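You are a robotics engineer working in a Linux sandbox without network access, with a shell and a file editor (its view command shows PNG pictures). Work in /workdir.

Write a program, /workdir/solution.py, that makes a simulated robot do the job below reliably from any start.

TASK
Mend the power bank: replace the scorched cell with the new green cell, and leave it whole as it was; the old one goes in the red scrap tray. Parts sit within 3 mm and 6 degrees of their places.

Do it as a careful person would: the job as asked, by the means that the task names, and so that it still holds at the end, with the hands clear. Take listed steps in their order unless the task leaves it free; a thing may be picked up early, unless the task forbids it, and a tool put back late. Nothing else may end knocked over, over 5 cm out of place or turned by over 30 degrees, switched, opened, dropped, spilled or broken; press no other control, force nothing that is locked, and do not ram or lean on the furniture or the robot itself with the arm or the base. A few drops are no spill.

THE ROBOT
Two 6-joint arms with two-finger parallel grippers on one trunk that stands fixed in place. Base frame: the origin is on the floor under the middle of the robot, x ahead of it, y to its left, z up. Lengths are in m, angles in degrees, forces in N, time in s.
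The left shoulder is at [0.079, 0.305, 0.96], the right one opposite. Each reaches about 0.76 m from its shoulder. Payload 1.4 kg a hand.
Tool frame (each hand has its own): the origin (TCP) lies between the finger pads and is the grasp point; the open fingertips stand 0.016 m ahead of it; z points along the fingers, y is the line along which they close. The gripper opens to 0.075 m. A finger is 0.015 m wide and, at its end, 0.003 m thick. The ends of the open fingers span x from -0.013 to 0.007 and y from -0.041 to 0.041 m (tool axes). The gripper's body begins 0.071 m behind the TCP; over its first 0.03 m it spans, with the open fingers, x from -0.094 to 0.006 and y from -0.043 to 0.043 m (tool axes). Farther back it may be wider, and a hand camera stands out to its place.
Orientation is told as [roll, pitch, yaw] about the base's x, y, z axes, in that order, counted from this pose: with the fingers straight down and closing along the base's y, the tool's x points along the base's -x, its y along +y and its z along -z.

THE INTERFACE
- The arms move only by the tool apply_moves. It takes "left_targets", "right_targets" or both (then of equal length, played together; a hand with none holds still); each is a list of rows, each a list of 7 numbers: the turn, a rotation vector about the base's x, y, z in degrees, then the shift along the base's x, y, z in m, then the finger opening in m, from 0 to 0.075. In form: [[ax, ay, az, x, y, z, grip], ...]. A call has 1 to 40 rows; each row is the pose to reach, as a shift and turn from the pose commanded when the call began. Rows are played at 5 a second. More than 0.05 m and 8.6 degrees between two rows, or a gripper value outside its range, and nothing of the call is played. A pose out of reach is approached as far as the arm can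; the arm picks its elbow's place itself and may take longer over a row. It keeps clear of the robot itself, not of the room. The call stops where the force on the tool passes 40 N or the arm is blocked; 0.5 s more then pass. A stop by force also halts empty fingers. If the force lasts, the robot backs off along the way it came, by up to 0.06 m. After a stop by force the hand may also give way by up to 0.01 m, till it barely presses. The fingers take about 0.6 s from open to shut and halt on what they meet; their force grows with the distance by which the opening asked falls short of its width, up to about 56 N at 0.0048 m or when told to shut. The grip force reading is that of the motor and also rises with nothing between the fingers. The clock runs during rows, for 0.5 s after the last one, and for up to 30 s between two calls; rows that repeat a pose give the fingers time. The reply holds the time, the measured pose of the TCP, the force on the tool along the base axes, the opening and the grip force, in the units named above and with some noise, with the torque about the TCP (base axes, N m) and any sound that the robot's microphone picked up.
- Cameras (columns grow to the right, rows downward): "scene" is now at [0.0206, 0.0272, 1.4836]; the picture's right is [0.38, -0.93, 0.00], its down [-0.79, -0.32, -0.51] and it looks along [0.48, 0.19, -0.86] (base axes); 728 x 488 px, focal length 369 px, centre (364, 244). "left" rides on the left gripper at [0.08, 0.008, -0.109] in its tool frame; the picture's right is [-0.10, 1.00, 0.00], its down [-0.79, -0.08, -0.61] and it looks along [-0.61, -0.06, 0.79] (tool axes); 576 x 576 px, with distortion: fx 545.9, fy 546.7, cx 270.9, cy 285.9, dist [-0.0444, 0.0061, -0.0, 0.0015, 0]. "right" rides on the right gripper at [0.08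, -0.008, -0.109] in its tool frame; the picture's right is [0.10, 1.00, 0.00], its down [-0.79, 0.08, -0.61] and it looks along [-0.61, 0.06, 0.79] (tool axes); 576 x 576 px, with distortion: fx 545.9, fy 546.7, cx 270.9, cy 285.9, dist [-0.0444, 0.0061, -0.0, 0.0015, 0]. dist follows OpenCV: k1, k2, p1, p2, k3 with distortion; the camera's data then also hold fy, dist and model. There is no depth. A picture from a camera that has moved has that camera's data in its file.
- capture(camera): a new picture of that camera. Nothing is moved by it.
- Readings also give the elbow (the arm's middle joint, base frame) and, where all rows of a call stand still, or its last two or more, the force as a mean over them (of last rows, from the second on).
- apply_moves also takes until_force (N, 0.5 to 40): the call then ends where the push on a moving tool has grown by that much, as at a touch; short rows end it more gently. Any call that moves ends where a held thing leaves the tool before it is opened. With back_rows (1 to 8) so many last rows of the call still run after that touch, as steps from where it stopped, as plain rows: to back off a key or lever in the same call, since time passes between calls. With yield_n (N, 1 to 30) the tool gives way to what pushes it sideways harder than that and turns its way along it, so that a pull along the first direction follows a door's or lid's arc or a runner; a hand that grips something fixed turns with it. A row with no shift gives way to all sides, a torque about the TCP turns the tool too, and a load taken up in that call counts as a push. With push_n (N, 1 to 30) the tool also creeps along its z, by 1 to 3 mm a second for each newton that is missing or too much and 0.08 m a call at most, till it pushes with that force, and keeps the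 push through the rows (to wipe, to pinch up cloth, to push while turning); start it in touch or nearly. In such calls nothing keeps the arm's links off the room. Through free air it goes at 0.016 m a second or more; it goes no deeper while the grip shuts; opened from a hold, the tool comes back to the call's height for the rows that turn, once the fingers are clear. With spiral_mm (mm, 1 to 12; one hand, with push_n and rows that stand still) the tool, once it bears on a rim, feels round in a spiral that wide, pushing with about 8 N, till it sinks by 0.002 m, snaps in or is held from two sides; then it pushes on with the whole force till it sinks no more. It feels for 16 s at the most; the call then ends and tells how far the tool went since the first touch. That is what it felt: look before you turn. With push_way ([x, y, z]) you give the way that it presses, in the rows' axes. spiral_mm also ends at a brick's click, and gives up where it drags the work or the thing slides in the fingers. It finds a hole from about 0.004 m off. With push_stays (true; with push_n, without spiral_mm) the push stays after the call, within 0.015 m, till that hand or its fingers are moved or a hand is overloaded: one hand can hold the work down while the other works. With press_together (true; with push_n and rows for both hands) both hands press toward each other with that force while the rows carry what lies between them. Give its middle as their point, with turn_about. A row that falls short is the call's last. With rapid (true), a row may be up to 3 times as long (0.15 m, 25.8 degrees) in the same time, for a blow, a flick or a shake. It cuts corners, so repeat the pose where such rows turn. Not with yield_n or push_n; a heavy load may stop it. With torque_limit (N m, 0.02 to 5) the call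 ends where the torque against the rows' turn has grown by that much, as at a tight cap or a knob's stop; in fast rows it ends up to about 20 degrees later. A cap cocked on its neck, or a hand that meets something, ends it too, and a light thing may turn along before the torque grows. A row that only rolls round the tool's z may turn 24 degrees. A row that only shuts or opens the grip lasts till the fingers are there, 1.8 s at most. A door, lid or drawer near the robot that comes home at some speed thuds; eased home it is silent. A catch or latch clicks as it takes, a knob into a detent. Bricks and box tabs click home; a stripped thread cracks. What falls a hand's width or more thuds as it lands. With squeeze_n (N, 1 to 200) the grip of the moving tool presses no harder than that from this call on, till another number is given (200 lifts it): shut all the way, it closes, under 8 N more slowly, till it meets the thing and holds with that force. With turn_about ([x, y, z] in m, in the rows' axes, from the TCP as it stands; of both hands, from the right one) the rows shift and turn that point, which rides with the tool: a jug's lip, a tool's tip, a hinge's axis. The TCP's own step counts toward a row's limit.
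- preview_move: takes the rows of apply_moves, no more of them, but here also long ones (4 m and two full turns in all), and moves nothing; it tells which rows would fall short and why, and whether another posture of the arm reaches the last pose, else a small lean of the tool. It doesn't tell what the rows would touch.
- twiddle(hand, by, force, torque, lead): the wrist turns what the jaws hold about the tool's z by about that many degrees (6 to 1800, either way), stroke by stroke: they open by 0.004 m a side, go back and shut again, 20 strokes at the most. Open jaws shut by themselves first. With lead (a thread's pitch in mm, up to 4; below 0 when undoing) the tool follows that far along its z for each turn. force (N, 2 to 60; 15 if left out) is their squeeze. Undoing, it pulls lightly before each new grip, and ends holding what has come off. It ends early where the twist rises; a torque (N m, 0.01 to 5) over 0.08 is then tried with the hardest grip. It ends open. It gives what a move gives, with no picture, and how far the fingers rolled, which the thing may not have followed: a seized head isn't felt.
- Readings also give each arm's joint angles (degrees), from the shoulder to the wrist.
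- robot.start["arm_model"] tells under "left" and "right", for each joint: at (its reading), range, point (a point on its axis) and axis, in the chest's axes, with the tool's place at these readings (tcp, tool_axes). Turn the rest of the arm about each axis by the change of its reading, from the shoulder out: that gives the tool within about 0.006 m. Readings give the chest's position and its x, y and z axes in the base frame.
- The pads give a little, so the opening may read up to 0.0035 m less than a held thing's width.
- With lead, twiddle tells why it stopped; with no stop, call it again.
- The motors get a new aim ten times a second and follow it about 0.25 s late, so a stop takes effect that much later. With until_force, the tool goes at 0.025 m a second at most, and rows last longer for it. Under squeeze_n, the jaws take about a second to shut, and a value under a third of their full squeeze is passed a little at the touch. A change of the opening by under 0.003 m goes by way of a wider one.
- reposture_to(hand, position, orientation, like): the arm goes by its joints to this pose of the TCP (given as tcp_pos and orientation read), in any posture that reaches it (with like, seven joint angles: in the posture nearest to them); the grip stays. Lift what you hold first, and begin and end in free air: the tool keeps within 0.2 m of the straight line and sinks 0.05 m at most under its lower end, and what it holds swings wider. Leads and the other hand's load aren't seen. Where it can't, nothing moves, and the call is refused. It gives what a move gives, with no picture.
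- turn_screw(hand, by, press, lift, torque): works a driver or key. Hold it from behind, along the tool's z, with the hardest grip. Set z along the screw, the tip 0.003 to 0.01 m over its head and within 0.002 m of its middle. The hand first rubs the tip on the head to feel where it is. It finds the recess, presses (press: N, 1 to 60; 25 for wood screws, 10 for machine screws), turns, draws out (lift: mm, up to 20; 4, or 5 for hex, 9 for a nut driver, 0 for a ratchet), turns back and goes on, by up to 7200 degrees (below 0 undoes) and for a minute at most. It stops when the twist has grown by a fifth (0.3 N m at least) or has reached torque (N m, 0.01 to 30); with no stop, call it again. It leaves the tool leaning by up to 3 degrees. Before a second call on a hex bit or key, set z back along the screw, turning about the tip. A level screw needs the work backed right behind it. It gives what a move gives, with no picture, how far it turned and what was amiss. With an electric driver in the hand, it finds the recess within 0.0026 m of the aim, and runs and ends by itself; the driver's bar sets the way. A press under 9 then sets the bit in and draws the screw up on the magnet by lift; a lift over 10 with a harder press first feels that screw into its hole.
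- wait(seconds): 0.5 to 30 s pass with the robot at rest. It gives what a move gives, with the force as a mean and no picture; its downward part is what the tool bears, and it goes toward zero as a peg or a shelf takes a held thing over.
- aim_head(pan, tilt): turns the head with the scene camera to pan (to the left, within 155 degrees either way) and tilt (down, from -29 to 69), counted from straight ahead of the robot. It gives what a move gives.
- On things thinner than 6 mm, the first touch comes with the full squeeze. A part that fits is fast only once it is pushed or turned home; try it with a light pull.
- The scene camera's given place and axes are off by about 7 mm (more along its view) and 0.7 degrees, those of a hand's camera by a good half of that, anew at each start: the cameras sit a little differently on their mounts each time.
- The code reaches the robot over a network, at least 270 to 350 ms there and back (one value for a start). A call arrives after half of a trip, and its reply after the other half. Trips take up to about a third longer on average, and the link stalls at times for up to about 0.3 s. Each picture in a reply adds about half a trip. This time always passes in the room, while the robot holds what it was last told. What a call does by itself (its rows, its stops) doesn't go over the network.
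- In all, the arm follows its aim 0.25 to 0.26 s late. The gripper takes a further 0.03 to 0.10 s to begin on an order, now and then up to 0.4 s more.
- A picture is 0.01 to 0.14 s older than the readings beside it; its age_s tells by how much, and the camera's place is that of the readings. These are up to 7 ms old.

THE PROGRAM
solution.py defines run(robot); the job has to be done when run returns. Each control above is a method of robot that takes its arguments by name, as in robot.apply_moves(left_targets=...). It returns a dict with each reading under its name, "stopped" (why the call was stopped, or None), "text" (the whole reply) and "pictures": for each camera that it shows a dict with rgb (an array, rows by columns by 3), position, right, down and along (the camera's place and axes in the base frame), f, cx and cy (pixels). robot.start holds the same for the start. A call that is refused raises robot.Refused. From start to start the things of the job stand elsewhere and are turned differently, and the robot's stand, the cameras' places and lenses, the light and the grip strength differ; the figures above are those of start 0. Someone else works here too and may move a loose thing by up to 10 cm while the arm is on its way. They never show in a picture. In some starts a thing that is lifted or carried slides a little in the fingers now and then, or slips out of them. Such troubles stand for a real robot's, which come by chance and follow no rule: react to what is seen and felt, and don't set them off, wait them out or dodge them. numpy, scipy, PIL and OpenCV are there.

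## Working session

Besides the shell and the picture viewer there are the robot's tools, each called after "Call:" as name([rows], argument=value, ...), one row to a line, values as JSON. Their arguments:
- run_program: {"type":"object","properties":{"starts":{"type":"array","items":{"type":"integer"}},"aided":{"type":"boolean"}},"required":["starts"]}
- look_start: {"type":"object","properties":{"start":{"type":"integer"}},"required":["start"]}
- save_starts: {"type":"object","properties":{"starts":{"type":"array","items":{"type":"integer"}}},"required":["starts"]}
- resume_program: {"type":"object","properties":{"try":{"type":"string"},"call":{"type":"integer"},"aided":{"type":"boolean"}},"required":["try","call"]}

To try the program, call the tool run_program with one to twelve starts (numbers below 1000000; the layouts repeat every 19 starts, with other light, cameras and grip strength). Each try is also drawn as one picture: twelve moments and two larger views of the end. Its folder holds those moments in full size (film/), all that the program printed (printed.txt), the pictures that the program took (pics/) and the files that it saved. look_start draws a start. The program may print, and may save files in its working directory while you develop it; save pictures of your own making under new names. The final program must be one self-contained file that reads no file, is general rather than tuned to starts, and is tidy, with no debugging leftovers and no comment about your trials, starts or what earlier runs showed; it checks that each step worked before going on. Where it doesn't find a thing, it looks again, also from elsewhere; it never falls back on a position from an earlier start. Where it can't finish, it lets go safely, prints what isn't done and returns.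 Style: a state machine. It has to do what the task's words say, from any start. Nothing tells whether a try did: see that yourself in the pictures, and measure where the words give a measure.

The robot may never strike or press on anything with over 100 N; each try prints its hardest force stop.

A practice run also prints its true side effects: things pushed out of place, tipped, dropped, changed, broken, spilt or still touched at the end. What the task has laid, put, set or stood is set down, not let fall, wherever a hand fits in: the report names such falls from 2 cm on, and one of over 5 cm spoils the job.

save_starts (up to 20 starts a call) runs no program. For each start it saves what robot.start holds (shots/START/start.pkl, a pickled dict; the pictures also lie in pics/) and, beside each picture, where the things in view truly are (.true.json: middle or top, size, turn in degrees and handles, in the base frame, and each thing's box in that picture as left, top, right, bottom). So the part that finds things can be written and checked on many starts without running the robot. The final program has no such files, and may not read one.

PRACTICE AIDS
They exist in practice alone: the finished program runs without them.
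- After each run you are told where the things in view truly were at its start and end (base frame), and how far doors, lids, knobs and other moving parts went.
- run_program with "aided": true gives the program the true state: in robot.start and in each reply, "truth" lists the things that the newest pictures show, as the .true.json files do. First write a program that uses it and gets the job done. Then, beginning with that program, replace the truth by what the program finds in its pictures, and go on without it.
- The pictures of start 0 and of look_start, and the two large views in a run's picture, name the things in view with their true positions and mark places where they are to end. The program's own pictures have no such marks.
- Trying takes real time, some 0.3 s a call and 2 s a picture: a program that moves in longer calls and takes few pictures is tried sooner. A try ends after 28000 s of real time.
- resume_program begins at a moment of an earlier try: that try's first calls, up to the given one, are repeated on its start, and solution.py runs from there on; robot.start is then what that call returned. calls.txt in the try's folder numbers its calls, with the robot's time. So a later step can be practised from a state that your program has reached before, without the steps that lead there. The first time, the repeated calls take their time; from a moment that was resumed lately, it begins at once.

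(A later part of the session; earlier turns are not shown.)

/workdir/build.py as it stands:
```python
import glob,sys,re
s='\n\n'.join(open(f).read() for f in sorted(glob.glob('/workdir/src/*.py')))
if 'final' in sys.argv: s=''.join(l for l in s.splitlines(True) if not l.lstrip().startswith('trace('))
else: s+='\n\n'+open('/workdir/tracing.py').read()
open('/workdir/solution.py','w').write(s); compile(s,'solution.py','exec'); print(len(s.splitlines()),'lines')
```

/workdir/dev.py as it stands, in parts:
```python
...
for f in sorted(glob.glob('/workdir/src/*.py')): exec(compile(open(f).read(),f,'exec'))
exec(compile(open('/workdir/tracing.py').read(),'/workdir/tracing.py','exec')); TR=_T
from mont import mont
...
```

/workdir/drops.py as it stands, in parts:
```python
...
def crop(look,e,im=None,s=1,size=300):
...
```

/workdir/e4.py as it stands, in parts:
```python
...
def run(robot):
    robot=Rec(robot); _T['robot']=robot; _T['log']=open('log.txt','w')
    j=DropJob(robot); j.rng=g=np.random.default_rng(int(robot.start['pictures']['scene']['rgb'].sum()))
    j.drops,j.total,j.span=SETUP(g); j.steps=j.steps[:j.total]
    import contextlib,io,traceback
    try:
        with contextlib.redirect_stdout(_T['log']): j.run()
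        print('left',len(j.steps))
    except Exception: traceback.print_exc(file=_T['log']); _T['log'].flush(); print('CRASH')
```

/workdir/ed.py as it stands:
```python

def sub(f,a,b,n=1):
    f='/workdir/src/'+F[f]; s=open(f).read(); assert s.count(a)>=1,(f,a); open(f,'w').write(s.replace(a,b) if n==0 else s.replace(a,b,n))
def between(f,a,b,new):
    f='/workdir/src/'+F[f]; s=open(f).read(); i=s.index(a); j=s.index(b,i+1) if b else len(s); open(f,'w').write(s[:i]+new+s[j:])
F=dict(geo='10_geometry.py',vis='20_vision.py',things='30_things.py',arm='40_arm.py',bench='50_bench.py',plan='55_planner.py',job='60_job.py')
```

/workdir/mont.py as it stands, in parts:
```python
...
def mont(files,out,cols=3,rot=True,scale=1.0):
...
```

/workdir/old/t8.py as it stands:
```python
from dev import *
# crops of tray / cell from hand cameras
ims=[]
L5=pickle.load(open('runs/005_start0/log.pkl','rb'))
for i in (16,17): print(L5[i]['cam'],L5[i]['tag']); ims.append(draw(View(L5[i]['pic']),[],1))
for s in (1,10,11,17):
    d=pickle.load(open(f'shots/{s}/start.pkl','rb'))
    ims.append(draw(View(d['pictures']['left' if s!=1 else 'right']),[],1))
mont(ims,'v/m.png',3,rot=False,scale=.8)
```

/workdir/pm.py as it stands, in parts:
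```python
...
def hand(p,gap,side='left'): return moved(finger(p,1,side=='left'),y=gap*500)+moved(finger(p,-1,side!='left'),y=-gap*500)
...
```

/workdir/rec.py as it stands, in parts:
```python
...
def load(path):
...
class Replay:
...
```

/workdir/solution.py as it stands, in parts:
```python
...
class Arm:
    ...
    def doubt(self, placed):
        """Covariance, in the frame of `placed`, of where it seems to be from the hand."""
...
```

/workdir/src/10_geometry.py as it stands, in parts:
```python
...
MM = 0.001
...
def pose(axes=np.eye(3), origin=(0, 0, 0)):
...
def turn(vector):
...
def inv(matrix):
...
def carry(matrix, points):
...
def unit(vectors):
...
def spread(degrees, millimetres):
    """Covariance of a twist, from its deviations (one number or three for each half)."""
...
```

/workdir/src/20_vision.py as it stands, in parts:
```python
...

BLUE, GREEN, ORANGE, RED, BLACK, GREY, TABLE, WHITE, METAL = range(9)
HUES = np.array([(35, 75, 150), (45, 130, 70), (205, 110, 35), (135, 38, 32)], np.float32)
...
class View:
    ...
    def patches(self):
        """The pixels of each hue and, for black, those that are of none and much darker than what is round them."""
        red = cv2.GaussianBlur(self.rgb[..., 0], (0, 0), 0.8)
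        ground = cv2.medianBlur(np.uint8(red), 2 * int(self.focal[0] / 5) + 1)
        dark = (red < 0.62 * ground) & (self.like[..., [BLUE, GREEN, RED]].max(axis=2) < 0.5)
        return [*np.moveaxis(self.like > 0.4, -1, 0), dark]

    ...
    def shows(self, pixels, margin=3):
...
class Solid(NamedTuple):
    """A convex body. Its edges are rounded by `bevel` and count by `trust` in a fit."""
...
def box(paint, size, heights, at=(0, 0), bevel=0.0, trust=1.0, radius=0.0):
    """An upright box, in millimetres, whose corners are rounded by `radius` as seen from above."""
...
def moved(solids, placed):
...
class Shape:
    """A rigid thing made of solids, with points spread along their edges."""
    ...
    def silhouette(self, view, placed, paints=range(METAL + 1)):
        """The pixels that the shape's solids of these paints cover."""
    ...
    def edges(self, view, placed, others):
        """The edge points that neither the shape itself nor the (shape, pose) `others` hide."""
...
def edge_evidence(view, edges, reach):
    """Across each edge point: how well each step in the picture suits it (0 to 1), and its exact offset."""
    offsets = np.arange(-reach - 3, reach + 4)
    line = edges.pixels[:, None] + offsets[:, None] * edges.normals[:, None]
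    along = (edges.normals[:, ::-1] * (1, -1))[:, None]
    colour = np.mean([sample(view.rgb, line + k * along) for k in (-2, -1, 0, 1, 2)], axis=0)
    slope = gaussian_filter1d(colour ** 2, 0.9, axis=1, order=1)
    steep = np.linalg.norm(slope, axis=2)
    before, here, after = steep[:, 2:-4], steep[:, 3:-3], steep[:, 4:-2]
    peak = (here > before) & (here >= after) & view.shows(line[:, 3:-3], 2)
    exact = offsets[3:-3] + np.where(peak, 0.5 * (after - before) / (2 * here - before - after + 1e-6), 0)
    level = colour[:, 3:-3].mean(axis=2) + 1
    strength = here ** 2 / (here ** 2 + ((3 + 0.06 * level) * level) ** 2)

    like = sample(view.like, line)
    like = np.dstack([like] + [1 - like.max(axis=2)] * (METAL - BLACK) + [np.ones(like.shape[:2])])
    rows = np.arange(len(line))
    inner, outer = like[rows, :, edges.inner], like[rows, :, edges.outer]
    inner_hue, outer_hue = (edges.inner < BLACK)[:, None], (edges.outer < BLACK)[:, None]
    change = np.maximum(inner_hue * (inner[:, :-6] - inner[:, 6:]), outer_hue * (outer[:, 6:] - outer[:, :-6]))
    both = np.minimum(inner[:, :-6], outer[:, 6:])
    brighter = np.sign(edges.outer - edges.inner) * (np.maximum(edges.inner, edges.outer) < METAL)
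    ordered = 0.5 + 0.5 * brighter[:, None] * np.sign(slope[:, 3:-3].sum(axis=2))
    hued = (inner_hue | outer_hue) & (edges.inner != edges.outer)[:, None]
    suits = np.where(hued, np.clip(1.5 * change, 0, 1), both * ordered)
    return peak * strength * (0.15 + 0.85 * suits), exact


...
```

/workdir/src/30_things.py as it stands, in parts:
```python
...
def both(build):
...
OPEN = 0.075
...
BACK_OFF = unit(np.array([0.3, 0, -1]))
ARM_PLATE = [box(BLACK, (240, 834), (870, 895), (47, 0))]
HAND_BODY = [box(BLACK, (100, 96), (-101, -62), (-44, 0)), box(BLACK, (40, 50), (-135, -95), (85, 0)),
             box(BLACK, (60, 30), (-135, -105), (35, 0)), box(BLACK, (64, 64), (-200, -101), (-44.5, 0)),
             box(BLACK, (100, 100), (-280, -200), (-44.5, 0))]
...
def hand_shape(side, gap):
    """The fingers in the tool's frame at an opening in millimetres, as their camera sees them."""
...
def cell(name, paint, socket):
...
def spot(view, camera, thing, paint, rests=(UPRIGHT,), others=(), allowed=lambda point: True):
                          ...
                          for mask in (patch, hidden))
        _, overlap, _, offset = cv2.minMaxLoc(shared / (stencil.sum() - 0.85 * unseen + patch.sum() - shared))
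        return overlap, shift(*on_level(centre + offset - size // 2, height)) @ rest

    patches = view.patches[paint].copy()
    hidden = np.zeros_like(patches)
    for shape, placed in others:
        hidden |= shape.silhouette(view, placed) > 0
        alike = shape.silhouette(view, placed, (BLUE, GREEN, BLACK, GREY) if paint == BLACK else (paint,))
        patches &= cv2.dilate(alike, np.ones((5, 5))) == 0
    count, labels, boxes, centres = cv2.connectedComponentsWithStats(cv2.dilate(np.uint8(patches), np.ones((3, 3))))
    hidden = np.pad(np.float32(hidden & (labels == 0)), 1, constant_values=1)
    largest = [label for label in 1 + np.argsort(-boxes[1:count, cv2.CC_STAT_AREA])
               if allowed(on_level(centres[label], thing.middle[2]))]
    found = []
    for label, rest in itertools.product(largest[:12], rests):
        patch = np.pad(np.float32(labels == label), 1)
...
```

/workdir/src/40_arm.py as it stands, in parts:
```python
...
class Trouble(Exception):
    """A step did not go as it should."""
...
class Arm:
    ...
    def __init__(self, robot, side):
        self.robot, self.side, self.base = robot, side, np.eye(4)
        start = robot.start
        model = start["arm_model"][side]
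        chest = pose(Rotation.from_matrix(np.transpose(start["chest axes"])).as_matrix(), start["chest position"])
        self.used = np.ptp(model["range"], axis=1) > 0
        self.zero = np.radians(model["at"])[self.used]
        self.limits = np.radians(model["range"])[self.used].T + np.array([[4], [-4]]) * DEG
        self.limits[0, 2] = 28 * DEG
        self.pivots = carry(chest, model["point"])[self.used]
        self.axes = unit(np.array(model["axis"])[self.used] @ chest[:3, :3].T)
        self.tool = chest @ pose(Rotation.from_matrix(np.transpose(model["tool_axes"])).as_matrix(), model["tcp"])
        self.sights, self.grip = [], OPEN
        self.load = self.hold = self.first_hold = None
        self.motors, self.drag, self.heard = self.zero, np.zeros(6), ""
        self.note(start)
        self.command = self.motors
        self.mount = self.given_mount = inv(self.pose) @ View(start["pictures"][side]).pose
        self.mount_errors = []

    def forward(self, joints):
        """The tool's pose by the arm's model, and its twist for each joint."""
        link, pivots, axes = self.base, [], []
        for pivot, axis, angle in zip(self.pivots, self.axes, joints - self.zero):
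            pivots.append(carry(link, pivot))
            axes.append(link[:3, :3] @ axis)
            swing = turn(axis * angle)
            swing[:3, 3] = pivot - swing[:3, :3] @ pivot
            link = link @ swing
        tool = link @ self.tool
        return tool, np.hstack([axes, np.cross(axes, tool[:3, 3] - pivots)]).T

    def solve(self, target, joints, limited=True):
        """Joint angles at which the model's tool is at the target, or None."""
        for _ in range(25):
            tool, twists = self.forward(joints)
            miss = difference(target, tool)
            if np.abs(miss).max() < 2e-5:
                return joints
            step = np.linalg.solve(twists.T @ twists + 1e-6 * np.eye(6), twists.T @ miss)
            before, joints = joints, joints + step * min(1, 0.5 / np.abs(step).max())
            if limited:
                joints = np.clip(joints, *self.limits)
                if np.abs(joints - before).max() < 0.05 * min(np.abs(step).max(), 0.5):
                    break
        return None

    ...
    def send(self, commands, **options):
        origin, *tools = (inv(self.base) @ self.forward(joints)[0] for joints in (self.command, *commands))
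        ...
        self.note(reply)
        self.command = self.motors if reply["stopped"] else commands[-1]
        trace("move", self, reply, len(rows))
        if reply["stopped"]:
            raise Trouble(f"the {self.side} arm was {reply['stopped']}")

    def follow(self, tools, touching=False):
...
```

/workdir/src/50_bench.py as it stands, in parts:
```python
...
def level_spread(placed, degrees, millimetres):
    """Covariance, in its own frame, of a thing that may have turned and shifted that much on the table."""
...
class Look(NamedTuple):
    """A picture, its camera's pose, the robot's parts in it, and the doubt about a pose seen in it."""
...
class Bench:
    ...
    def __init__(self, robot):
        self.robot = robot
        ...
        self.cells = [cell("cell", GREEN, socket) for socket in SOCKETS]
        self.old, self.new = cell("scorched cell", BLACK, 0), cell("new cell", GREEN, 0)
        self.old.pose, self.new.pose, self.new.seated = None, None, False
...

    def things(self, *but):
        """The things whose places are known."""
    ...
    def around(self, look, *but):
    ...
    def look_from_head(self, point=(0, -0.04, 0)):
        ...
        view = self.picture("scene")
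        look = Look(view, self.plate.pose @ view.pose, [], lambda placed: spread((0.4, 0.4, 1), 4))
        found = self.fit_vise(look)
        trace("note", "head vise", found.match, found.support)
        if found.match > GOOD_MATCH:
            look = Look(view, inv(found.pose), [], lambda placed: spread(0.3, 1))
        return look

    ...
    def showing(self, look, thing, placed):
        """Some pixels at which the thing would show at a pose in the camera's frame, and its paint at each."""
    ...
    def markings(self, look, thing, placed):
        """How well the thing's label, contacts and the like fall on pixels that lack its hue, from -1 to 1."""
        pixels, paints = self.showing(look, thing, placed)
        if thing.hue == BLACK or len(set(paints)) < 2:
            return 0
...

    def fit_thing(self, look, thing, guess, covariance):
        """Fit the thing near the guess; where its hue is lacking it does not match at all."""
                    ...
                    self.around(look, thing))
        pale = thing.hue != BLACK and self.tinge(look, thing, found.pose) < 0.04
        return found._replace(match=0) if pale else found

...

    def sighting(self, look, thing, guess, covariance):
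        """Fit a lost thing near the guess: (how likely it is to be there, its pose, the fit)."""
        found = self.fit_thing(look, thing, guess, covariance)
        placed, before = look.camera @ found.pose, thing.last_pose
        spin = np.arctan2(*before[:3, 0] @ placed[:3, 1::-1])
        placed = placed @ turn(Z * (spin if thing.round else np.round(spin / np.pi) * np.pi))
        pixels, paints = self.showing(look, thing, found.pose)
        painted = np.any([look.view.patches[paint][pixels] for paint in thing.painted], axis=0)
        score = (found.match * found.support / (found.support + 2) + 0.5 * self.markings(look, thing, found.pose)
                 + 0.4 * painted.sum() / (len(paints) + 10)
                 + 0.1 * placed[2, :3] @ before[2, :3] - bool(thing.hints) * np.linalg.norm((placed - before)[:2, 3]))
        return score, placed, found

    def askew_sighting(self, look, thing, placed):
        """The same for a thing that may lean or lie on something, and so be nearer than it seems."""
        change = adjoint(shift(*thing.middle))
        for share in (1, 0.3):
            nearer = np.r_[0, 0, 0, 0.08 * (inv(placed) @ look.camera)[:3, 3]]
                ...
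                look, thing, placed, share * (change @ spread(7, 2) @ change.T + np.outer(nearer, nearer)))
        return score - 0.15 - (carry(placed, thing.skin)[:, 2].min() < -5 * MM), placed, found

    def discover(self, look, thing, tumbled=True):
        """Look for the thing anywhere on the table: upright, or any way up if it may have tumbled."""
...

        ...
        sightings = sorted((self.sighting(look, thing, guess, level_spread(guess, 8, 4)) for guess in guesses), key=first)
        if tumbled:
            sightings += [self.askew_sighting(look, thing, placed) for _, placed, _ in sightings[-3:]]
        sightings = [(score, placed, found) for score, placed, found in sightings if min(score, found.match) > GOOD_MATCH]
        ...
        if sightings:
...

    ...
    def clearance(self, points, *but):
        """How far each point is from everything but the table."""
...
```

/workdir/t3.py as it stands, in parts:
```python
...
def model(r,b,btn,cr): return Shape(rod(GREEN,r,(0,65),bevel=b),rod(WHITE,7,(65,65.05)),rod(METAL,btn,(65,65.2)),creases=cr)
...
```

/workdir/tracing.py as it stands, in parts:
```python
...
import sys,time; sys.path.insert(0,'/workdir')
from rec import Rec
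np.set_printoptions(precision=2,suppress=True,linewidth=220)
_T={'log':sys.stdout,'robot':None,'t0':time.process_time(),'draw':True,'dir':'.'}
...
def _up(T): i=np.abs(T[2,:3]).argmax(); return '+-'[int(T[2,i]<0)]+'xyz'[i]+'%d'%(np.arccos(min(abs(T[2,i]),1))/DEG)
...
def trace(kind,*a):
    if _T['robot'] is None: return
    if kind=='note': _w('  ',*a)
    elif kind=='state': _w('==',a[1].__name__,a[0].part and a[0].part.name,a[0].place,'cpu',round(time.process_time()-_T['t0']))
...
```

View /workdir/v/a.png

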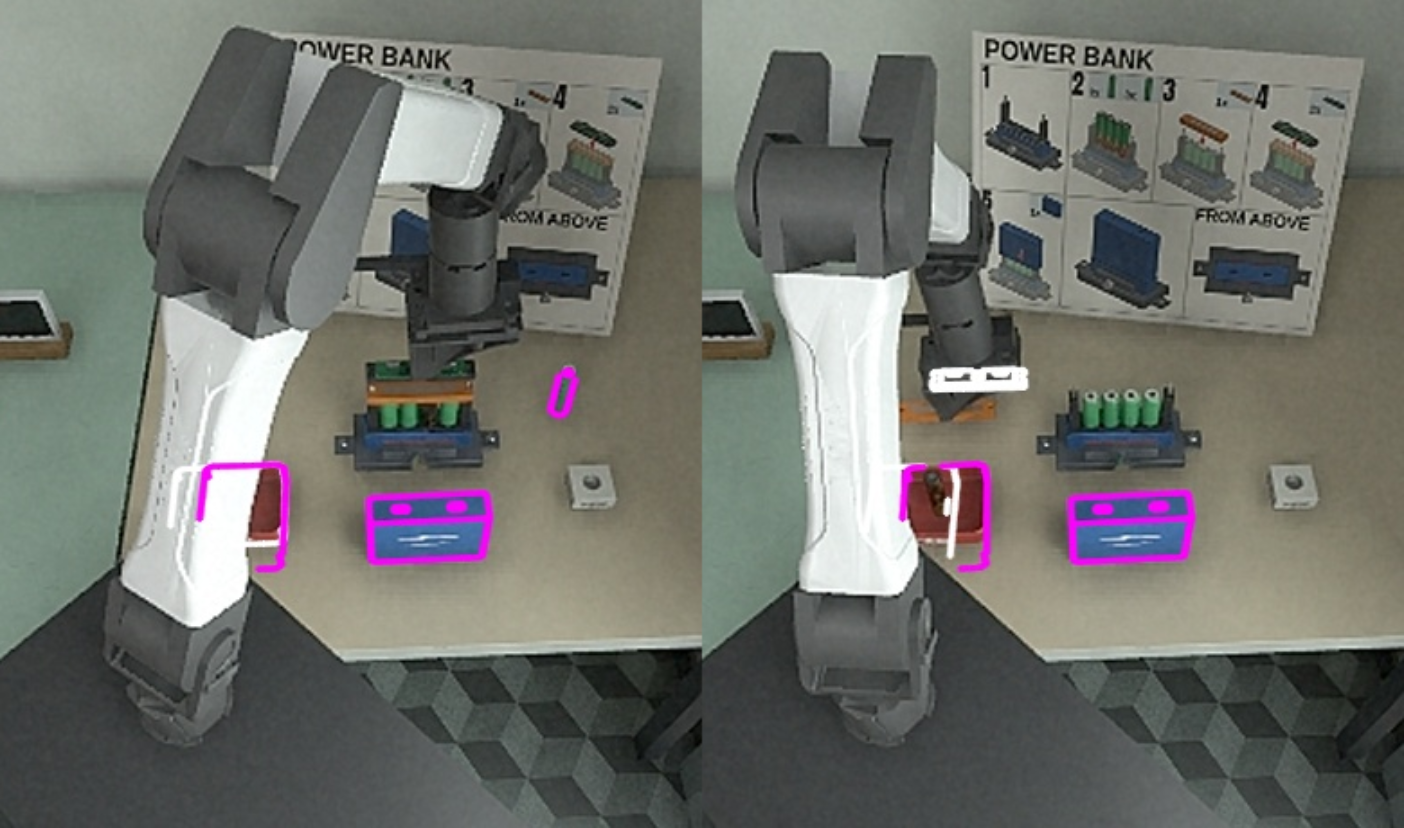

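```bash
cd /workdir && cat drops.py t8.py; grep -h "too high" runs/017_*/log.txt | awk '{printf "%s ", $4}'; echo; for r in 77 80 92; do grep -B3 "did not close" runs/017_start$r/log.txt | cut -c1-150; done
```

```text
# load the looks of the drop experiments as (bench, look, thing, entry)
from dev import *
from rec import load
import types
def cases(pattern='runs/01[5-9]_start*'):
    for d in sorted(glob.glob(pattern)):
        try: D=pickle.load(open(d+'/drops.pkl','rb'))
        except FileNotFoundError: continue
        L=load(d+'/rec.pkl'); b=Bench(types.SimpleNamespace(start=L[0][2])); cells=b.cells
        for e in D:
            for k,v in e['things'].items():
                t=getattr(b,k); t.pose=v
                if hasattr(t,'seated'): t.seated=v is not None and np.allclose(v,t.seat)
            b.cells=[c for c in cells if any(np.allclose(c.seat,s) for s in e['cells'])]
            b.bare,b.heights=e['bare'],e['heights']
            view=View(L[e['n']][2]['pictures'][e['cam']])
            own=[] if e['cam']=='scene' else [(hand_shape(e['cam'],round(e['gap']/MM*2)/2),inv(e['mount']))]
            doubt=(lambda p,e=e:e['doubt']) if e['cam']=='scene' else (lambda p,e=e:adjoint(inv(p))@e['doubt']@adjoint(inv(p)).T)
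            t=[t for t in (b.cover,b.board,b.bridge,b.old,b.new) if t.name==e['name']][0]; t.pose=None; t.last_pose=e['last']
            e['id']=d[5:8]+'/'+d.split('start')[1]+'/'+str(e['n'])
            yield b,Look(view,e['camera'],own,doubt),t,e
def crop(look,e,im=None,s=1,size=300):
    p=look.view.pixels(carry(inv(look.camera),e['true'][0])); r=(55 if e['cam']=='scene' else 200)
    im=(255*(np.clip(look.view.rgb[:,:,::-1],0,255)/255)**.75).astype('uint8') if im is None else im
    c=cv2.resize(cv2.getRectSubPix(im,(int(2*r*s),)*2,tuple((p+.5)*s-.5)),(size,size),interpolation=cv2.INTER_AREA if r*s>size/2 else cv2.INTER_CUBIC)
    if e['cam']!='scene': c=c[::-1,::-1].copy()
    cv2.putText(c,e['id'],(3,14),0,.5,(0,255,255),1); return c
from drops import *
import dev,time
from dev import _up
keep={}
dev.trace=lambda kind,*a: keep.update({kind:a})
for b,look,t,e in cases(*sys.argv[2:]):
    if sys.argv[1] not in t.name: continue
    b.table=depth_within(~b.bare)<.03; t0=time.time()
    if e['cam']=='scene': hints=[t.seat]
    t.hints=list(hints)
    if b.discover(look,t) and e['cam']=='scene': hints.append(t.pose)
    S=sorted(keep['sightings'][3],key=first,reverse=True)
    print(e['id'][4:],e['cam'][0],e['true'][2],'%.0fs'%(time.time()-t0),*['| %s s%.2f m%.2f e%d'%(_up(p),s,f.match,np.linalg.norm(carry(p,t.middle)-e['true'][0])/MM) for s,p,f in S[:1]],'t%.2f'%b.tinge(look,t,S[0][2].pose) if S and t.hue!=BLACK else '')
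0.36 0.29 0.93 -0.4 -0.28 1.41 0.74 0.26 -0.01 0.03 -0.32 2.07 0.93 2.97 0.92 -0.22 0.69 0.5 4.71 -0.55 -0.87 -0.37 0.37 -0.02 0.49 0.54 -0.01 -0.47 0.58 0.04 0.32 0.49 0.4 0.03 2.64 0.51 -0.15 -0.31 0.49 -2.38 -0.09 0.36 0.68 -0.97 -0.33 -0.07 -0.12 0.28 -1.01 0.18 -0.27 0.07 0.23 0.82 1.1 -1.06 0.51 -0.48 0.32 -0.9 1.24 -0.09 -0.34 0.84 0.41 -1.12 -0.2 -0.11 1.03 1.19 0.17 -0.15 -0.61 2.17 0.77 0.21 3.38 0.89 -0.07 0.51 -6.42 0.65 -0.19 0.75 -0.56 -0.26 -0.06 0.98 1.02 -0.57 0.4 -0.69 0.5 0.06 -0.91 -0.25 0.37 -0.94 
 157 == grasp contact bridge in the power bank cpu 52
 158      mv r 5 t 325.5 [232.5  85.5  22.1] F [4.8, 0.7, -0.5] gap 21.3 30.2 
 158    too high 2.97
 158    TROUBLE the fingers did not close well on the contact bridge
  45 == grasp charging board on the table cpu 13
  46      mv r 5 t 97.2 [  4.9  -0.2 119.4] F [-6.2, -2.7, -0.5] gap 20.0 34.0 
  46    too high 4.71
  46    TROUBLE the fingers did not close well on the charging board
  41 == grasp charging board on the table cpu 13
  42      mv l 5 t 93.5 [ -2.4   0.3 117.5] F [-1.5, 0.0, 0.7] gap 20.9 31.9 
  42    too high 3.38
  42    TROUBLE the fingers did not close well on the charging board
--
 115 == grasp new cell in the power bank cpu 42
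 116      mv l 5 t 249.3 [231.1 -69.9  57.2] F [-5.8, 2.9, -0.4] gap 17.1 31.3 
 116    too high -6.42
 116    TROUBLE the fingers did not close well on the new cell
```

```bash
cd /workdir && cp -r src old/src_ctx5 && cat > p.py <<'E'
from ed import *
sub('vis','BLUE, GREEN, ORANGE, RED, BLACK, GREY, TABLE, WHITE, METAL = range(9)','BLUE, GREEN, ORANGE, RED, BLACK, CHARRED, GREY, TABLE, WHITE, METAL = range(10)')
sub('vis','return [*np.moveaxis(self.like > 0.4, -1, 0), dark]','return [*np.moveaxis(self.like > 0.4, -1, 0), dark, dark]')
sub('vis','''    like = np.dstack([like] + [1 - like.max(axis=2)] * (METAL - BLACK) + [np.ones(like.shape[:2])])
''','''    like = np.dstack([like] + [1 - like.max(axis=2) * (paint not in (CHARRED, METAL)) for paint in range(BLACK, METAL + 1)])
''')
sub('vis','hued = (inner_hue | outer_hue) & (edges.inner != edges.outer)[:, None]','hued = (inner_hue | outer_hue) & ((edges.inner != edges.outer) & (edges.inner != CHARRED))[:, None]')
sub('bench','cell("scorched cell", BLACK, 0)','cell("scorched cell", CHARRED, 0)')
sub('bench','thing.hue == BLACK','thing.hue == CHARRED')
sub('bench','thing.hue != BLACK','thing.hue != CHARRED')
sub('things','(BLUE, GREEN, BLACK, GREY) if paint == BLACK else (paint,)','(paint,) if paint < BLACK else (BLUE, GREEN, BLACK, CHARRED, GREY)')
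sub('things','ARM_PLATE = [box(BLACK, (240, 834), (870, 895), (47, 0))]','''ARM_PLATE = [box(BLACK, (240, 834), (870, 895), (47, 0)),
             *both(lambda k: [box(BLACK, (100, 100), (895, 1020), (65, 302 * k))])]''')
between('arm','    def forward(self','    def solve(','''    def links(self, joints):
        """For each joint, how the link that it turns has moved from its place in the arm's model."""
        link = self.base
        for pivot, axis, angle in zip(self.pivots, self.axes, joints - self.zero):
            swing = turn(axis * angle)
            swing[:3, 3] = pivot - swing[:3, :3] @ pivot
            link = link @ swing
            yield link

    def forward(self, joints):
        """The tool's pose by the arm's model, and its twist for each joint."""
        links = np.array(list(self.links(joints)))
        axes, pivots = np.einsum("kij,nkj->nki", links[:, :3, :3], [self.axes, self.pivots])
        tool = links[-1] @ self.tool
        return tool, np.hstack([axes, np.cross(axes, tool[:3, 3] - pivots - links[:, :3, 3])]).T

    def outline(self):
        """(shape, pose) of the arm's limbs and its hand."""
        return [*zip(self.limbs, self.links(self.joints)), (self.limbs[-1], self.pose),
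                (hand_shape(self.side, round(self.gap / MM)), self.pose)][:]

''')
sub('arm','''        return [*zip(self.limbs, self.links(self.joints)), (self.limbs[-1], self.pose),
                (hand_shape(self.side, round(self.gap / MM)), self.pose)][:]
''','''        return [*zip(self.limbs, self.links(self.joints)), (hand_shape(self.side, round(self.gap / MM)), self.pose)]
''')
sub('arm','''        self.sights, self.grip = [], OPEN
''','''        ball = 0.05 * unit(np.array(list(itertools.product((-1, 0, 1), repeat=3))))
        self.limbs = [Shape(Solid(np.vstack([one + ball, two + ball]), METAL), spacing=1)
                      for one, two in zip(self.pivots, self.pivots[1:])] + [Shape(*moved(HAND_BODY, self.tool))]
        self.sights, self.grip = [], OPEN
''')
sub('arm','''        self.command = self.motors if reply["stopped"] else commands[-1]
        trace("move", self, reply, len(rows))
        if reply["stopped"]:
            raise Trouble(f"the {self.side} arm was {reply['stopped']}")
''','''        hindered = reply["stopped"] or "out of reach" in reply["text"] and "kept from its goal"
        self.command = self.motors if hindered else commands[-1]
        trace("move", self, reply, len(rows))
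        if hindered:
            raise Trouble(f"the {self.side} arm was {hindered}")
''')
sub('bench','''        look = Look(view, self.plate.pose @ view.pose, [], lambda placed: spread((0.4, 0.4, 1), 4))
''','''        camera = self.plate.pose @ view.pose
        own = [(shape, inv(camera) @ placed) for arm in self.arms for shape, placed in arm.outline()]
        look = Look(view, camera, own, lambda placed: spread((0.4, 0.4, 1), 4))
''')
sub('bench','look = Look(view, inv(found.pose), [], lambda','look = Look(view, inv(found.pose), own, lambda')
E
PYTHONPATH=. python p.py && grep -n "def covered" -A6 src/50_bench.py; python - <<'E'
import pickle
f=open('/workdir/runs/017_start94/rec.pkl','rb'); L=[pickle.load(f) for _ in range(136)]
import numpy as np
for k in (128,131,133): print(k,L[k][2]['left_tcp_pos'],L[k][2]['left_orientation'],np.round(L[k][1]['left_targets'][-1],4))
E
```

```text
279:    def covered(self, look):
280-        """The squares of the grid that known things hide."""
281-        known = np.max([shape.silhouette(look.view, placed) for shape, placed in self.around(look)], axis=0)
282-        return sample(cv2.dilate(known, np.ones((13, 13))), look.view.pixels(carry(inv(look.camera), GRID))) > 0
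283-
284-    def map_heights(self, look):
285-        """Take whatever is neither bare nor a known thing to be in the way: low near the robot, tall beyond the vise."""
128 [0.2001, 0.4747, 1.0115] [0.2, -8.1, 51.5] [-2.940400e+00  6.620800e+00  1.133894e+02 -3.610000e-02  4.860000e-02
  1.683000e-01  3.950000e-02]
131 [0.18, 0.2488, 0.8604] [-0.5, 20.2, 7.5] [-1.59246e+01  2.75976e+01 -4.30184e+01 -4.06000e-02 -2.22500e-01
 -1.70700e-01  7.50000e-02]
133 [0.3277, 0.2709, 0.8237] [-2.5, 13.9, 93.9] [ 4.45980e+00 -6.26310e+00  8.72292e+01  1.48400e-01  2.23000e-02
 -4.08000e-02  7.50000e-02]
```

```bash
cd /workdir && export OMP_NUM_THREADS=1 OPENBLAS_NUM_THREADS=1 && cat > p.py <<'E'
from ed import *
sub('bench','known = np.max([shape.silhouette(look.view, placed) for shape, placed in self.around(look)], axis=0)','known = np.max([thing.shape.silhouette(look.view, inv(look.camera) @ thing.pose) for thing in self.things()], axis=0)')
E
PYTHONPATH=. python p.py; cat harvest.py; ls runs/*/drops.pkl
```

```text
# replay a run with its own solution.py and store what each fit saw
import sys,pickle,io,contextlib,os
from rec import *
for p in sys.argv[1:]:
    if os.path.exists(p+'/fits.pkl'): continue
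    G={'__name__':'sol'}; import types; m=types.ModuleType('sol'); sys.modules['sol']=m; G=m.__dict__
    exec(compile(open(p+'/solution.py').read(),'sol','exec'),G); r=Replay(p+'/rec.pkl'); out=[]; st=[None]
    def trace(kind,*a):
        if kind=='state': st[0]=a[1].__name__
        if kind in('hold','measure'):
            b=a[0]; look=a[2]; th=a[1].load if kind=='hold' else a[1]; cam=r.log[r.n][1]['camera']; arm=[x for x in b.arms if x.side==cam]
            out.append(dict(n=r.n,kind=kind,state=st[0],name=th.name,cam=cam,camera=look.camera,guess=th.pose if kind=='hold' else a[3],things=[(t.name,t.pose) for t in b.things(th)],mount=arm[0].mount if arm else None,gap=arm[0].gap if arm else None))
    G['trace']=trace
    try:
        with contextlib.redirect_stdout(io.StringIO()): G['Job'](r).run()
    except End as e: print(p,e)
    pickle.dump(out,open(p+'/fits.pkl','wb'))
runs/015_start57/drops.pkl
runs/015_start58/drops.pkl
runs/015_start59/drops.pkl
runs/015_start60/drops.pkl
runs/015_start62/drops.pkl
runs/015_start65/drops.pkl
runs/015_start69/drops.pkl
runs/015_start71/drops.pkl
runs/015_start72/drops.pkl
```

```bash
cd /workdir && export OMP_NUM_THREADS=1 OPENBLAS_NUM_THREADS=1 && cat > looks.py <<'E'
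# dump (at run time or in a replay) and reload what a fit saw
import pickle,numpy as np
TH=('plate','tray','cover','board','bridge','old','new')
N={'cover':'blue cover','charging board':'charging board','contact bridge':'orange contact bridge','scorched cell':'scorched cell','new cell':'new green cell','scrap tray':'red scrap tray'}
def dump(f,robot,state,kind,b,t,look,guess=None):
    cam=list(robot.last['pictures'])[0] if robot.last.get('pictures') else None
    c=[x for x in robot.start.get('truth') or [] if x['name']=='blue cover']; u=[x for x in robot.last.get('truth') or [] if x['name']==N.get(t.name) and 'centre' in x]; true=None
    if c and u:
        a=np.radians(c[0]['yaw']); R=np.array([[np.cos(a),np.sin(a),0],[-np.sin(a),np.cos(a),0],[0,0,1]]); true=(R@(np.array(u[0]['centre'])-[*c[0]['centre'][:2],.73]),u[0]['yaw']-c[0]['yaw'],u[0]['tilt'])
    pickle.dump(dict(n=robot.n,cam=cam,state=state,kind=kind,name=t.name,camera=look.camera,doubt=look.doubt(np.eye(4)),guess=guess,true=true,bare=np.packbits(b.bare),table=np.packbits(b.table),heights=b.heights.astype('f2'),cells=[c.seat for c in b.cells],
        things={k:{a:getattr(getattr(b,k),a) for a in('pose','last_pose','hints','seat','seated') if hasattr(getattr(b,k),a)} for k in TH},
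        arms=[{**{k:getattr(a,k) for k in('joints','gap','pose','mount','base','hold','first_hold')},'load':a.load and a.load.name} for a in b.arms]),f); f.flush()
def cases(G,pattern,want=lambda e:True):
    import glob,types,cv2
    def raw(p):
        with open(p,'rb') as f:
            while True:
                try: yield pickle.load(f)
                except EOFError: return
    for d in sorted(glob.glob(f'runs/{pattern}*/looks.pkl')):
        d=d[:-10]; D=[e for e in raw(d+'/looks.pkl') if e.update(id=d[5:8]+'/'+d.split('start')[1]+'/'+str(e['n'])) or want(e)]
        if not D: continue
        L=list(raw(d+'/rec.pkl'))
        def pics(n): return {k:{**p,'rgb':cv2.imdecode(p['rgb'],1)} for k,p in L[n][2]['pictures'].items()}
        b=G['Bench'](types.SimpleNamespace(start={**L[0][2],'pictures':pics(0)})); cells=b.cells; by={getattr(b,k).name:getattr(b,k) for k in TH}
        for e in D:
            for k,v in e['things'].items(): vars(getattr(b,k)).update(v)
            b.cells=[c for c in cells if any(np.allclose(c.seat,s) for s in e['cells'])]
            b.bare,b.table=(np.unpackbits(e[k])[:62500].reshape(250,250)>0 for k in('bare','table')); b.heights=e['heights'].astype(float)
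            for a,v in zip(b.arms,e['arms']): vars(a).update(v); a.load=by.get(a.load)
            view=G['View'](pics(e['n'])[e['cam']]); inv,adj=G['inv'],G['adjoint']
            if e['cam']=='scene': own=[(s,inv(e['camera'])@p) for a in b.arms for s,p in a.outline()]; doubt=lambda p,e=e:e['doubt']
            else: a=[a for a in b.arms if a.side==e['cam']][0]; own=[(G['hand_shape'](a.side,round(a.gap*2000)/2),inv(a.mount))]; doubt=lambda p,e=e:adj(inv(p))@e['doubt']@adj(inv(p)).T
            yield b,G['Look'](view,e['camera'],own,doubt),by.get(e['name']),e
if __name__=='__main__':
    import sys,types,io,contextlib
    from rec import *
    for p in sys.argv[1:]:
        m=types.ModuleType('sol'); sys.modules['sol']=m; G=m.__dict__
        exec(compile(open(p+'/solution.py').read(),'sol','exec'),G); r=Replay(p+'/rec.pkl'); f=open(p+'/looks.pkl','wb'); st=[None]
        def trace(kind,*a):
            if kind=='state': st[0]=a[1].__name__
            if kind in('measure','sightings'): dump(f,r,st[0],kind,*a[:3],a[3] if kind=='measure' else None)
        G['trace']=trace
        try:
            with contextlib.redirect_stdout(io.StringIO()): G['Job'](r).run()
        except End as e: print(p,e)
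E
python - <<'E'
s=open('/workdir/tracing.py').read()
s=s.replace("from rec import Rec","from rec import Rec\nimport looks as _looks")
s=s.replace("    if kind=='note': _w","    if kind=='state': _T['state']=a[1].__name__\n    if kind in('measure','sightings') and 'looks' in _T: _looks.dump(_T['looks'],_T['robot'],_T.get('state'),kind,*a[:3],a[3] if kind=='measure' else None)\n    if kind=='hold' and 'looks' in _T: _looks.dump(_T['looks'],_T['robot'],_T.get('state'),kind,a[0],a[1].load,a[2])\n    if kind=='note': _w")
s=s.replace("_T['log']=open('log.txt','w')","_T['log']=open('log.txt','w'); _T['looks']=open('looks.pkl','wb')")
open('/workdir/tracing.py','w').write(s)
s=open('/workdir/e4.py').read().replace("_T['log']=open('log.txt','w')","_T['log']=open('log.txt','w'); _T['looks']=open('looks.pkl','wb')"); open('/workdir/e4.py','w').write(s)
E
(python looks.py runs/017_start{94,84,77,86} & python looks.py runs/017_start{82,92,76,87}; wait) 2>&1 | tail; df -h /workdir | tail -1
```

```text
/dev/vda        252G  5.8G   76G   8% /
```

```bash
cd /workdir && export OMP_NUM_THREADS=1 OPENBLAS_NUM_THREADS=1 && cat > p.py <<'E'
from ed import *
between('bench','    def sighting(','    def askew_sighting','''    def sighting(self, look, thing, guess, covariance):
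        """Fit a lost thing near the guess: (how likely it is to be there, its pose, the fit)."""
        found = self.fit_thing(look, thing, guess, covariance)
        placed, before = look.camera @ found.pose, thing.last_pose
        spin = np.arctan2(*before[:3, 0] @ placed[:3, 1::-1])
        placed = placed @ turn(Z * (spin if thing.round else np.round(spin / np.pi) * np.pi))
        pixels, paints = self.showing(look, thing, found.pose)
        painted = np.any([look.view.patches[paint][pixels] for paint in thing.painted], axis=0)
        points = carry(placed, thing.skin)
        sunk = min(points[:, 2].min(), self.clearance(points, thing).min()) < -5 * MM
        size = np.linalg.norm(thing.high - thing.low) * look.view.focal[0] / max(found.pose[2, 3], 0.1)
        score = (found.match * found.support / (found.support + 1 + size / 50) + 0.5 * self.markings(look, thing, found.pose)
                 + 0.4 * painted.sum() / (len(paints) + 10) - 0.4 * sunk
                 + 0.1 * placed[2, :3] @ before[2, :3] - bool(thing.hints) * np.linalg.norm((placed - before)[:2, 3]))
        return score, placed, found

''')
sub('bench','return score - 0.15 - (carry(placed, thing.skin)[:, 2].min() < -5 * MM), placed, found','return score - 0.15, placed, found')
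sub('bench','''        if tumbled:
            sightings +=''','''        if len(rests) > 1:
            sightings +=''')
E
PYTHONPATH=. python p.py; cat > t14.py <<'E'
from dev import *
import dev,looks,time
from dev import _up
keep={}
dev.trace=lambda kind,*a: keep.update({kind:a})
for b,look,t,e in looks.cases(vars(dev),sys.argv[1],eval('lambda e:'+sys.argv[2])):
    err=lambda p: np.linalg.norm(carry(p,t.middle)-e['true'][0])/MM if e['true'] else -1
    if e['kind']=='measure':
        f=b.fit_thing(look,t,e['guess'],level_spread(e['guess'],3,5)); print(e['id'],e['cam'][0],e['state'],t.name[:9],'measure m%.2f u%d e%d'%(f.match,f.support,err(look.camera@f.pose)))
    elif e['kind']=='sightings':
        b.discover(look,t,tumbled=e['state'] not in('survey','replan') and bool(t.hints)); S=sorted(keep['sightings'][3],key=first,reverse=True)
        S=S[:1]+[s for s in S if np.linalg.norm(carry(s[1],t.middle)-carry(S[0][1],t.middle))>.02][:1]
        print(e['id'],e['cam'][0],e['state'],t.name[:9],*['| %s s%.2f m%.2f u%d e%d'%(_up(p),s,f.match,f.support,err(p)) for s,p,f in S])
E
python t14.py 017 "'scor' in e['name']" & python t8.py scor > v/o.txt; wait; cat v/o.txt
```

```text
017/76/102 l verify scorched  measure m0.66 u61 e2
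017/76/102 l verify scorched  | +z0 s0.76 m0.67 u63 e1 | -y0 s0.66 m0.57 u19 e168
017/77/97 r verify scorched  measure m0.55 u55 e1
017/77/97 r verify scorched  | +z0 s0.68 m0.57 u56 e1
017/82/96 l verify scorched  measure m0.67 u63 e1
017/82/96 l verify scorched  | +z0 s0.77 m0.68 u65 e1 | -y0 s0.76 m0.71 u13 e69
017/82/99 s search scorched 
017/82/101 l search scorched  | +y0 s0.73 m0.55 u11 e73
017/82/104 s search scorched 
017/82/106 l search scorched  | +y0 s0.82 m0.68 u36 e68 | -z0 s0.57 m0.56 u25 e2
017/82/108 l approach scorched  measure m0.50 u46 e1
017/82/108 l approach scorched 
017/82/110 l approach scorched  measure m0.54 u60 e1
017/82/110 l approach scorched  | +z0 s0.74 m0.55 u61 e1
017/82/128 l verify scorched  measure m0.50 u48 e1
017/82/128 l verify scorched 
017/84/103 l verify scorched  measure m0.62 u61 e3
017/84/103 l verify scorched  | +z0 s0.69 m0.61 u61 e4
017/86/105 l verify scorched  measure m0.51 u48 e1
017/86/105 l verify scorched  | +z0 s0.61 m0.51 u48 e1
017/87/105 l verify scorched  measure m0.50 u48 e1
017/87/105 l verify scorched  | +z0 s0.64 m0.51 u49 e0
017/92/110 l verify scorched  measure m0.50 u50 e0
017/92/110 l verify scorched  | +z0 s0.63 m0.50 u49 e0
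017/94/127 l verify scorched  measure m0.74 u71 e1
017/94/127 l verify scorched  | +z0 s0.79 m0.72 u70 e1 | +z0 s0.65 m0.61 u6 e168
017/94/130 s search scorched 
017/94/132 l search scorched 
017/94/134 l approach scorched  measure m0.45 u6 e138
017/94/134 l approach scorched 
017/94/138 s search scorched 
017/94/140 l search scorched 
017/94/142 l approach scorched  measure m0.55 u48 e0
017/94/142 l approach scorched  | +z0 s0.71 m0.56 u48 e0 | +z8 s0.53 m0.54 u54 e26Traceback (most recent call last):
  File "/workdir/t8.py", line 13, in <module>
    print(e['id'][4:],e['cam'][0],e['true'][2],'%.0fs'%(time.time()-t0),*['| %s s%.2f m%.2f e%d'%(_up(p),s,f.match,np.linalg.norm(carry(p,t.middle)-e['true'][0])/MM) for s,p,f in S[:1]],'t%.2f'%b.tinge(look,t,S[0][2].pose) if S and t.hue!=BLACK else '')
                                                                                                                                                                                                  ~~~~~~~^^^^^^^^^^^^^^^^^^^^^
  File "/workdir/src/50_bench.py", line 160, in tinge
    tinge = look.view.tinge[..., thing.hue]
            ~~~~~~~~~~~~~~~^^^^^^^^^^^^^^^^
IndexError: index 5 is out of bounds for axis 2 with size 4
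```

```bash
cd /workdir && export OMP_NUM_THREADS=1 OPENBLAS_NUM_THREADS=1 && cat > t15.py <<'E'
from dev import *
import dev,looks,drops
ims=[]
for b,look,t,e in itertools.chain(looks.cases(vars(dev),'017',lambda e:'scor' in e['name'] and e['kind']=='sightings'),drops.cases()):
    if 'scor' in t.name and look.view.shows(look.view.pixels(carry(inv(look.camera),e['true'][0]))): ims.append(drops.crop(look,e,size=240))
print(len(ims)); mont(ims[:40],'v/a.png',8)
E
python t15.py
```

```text
47
```

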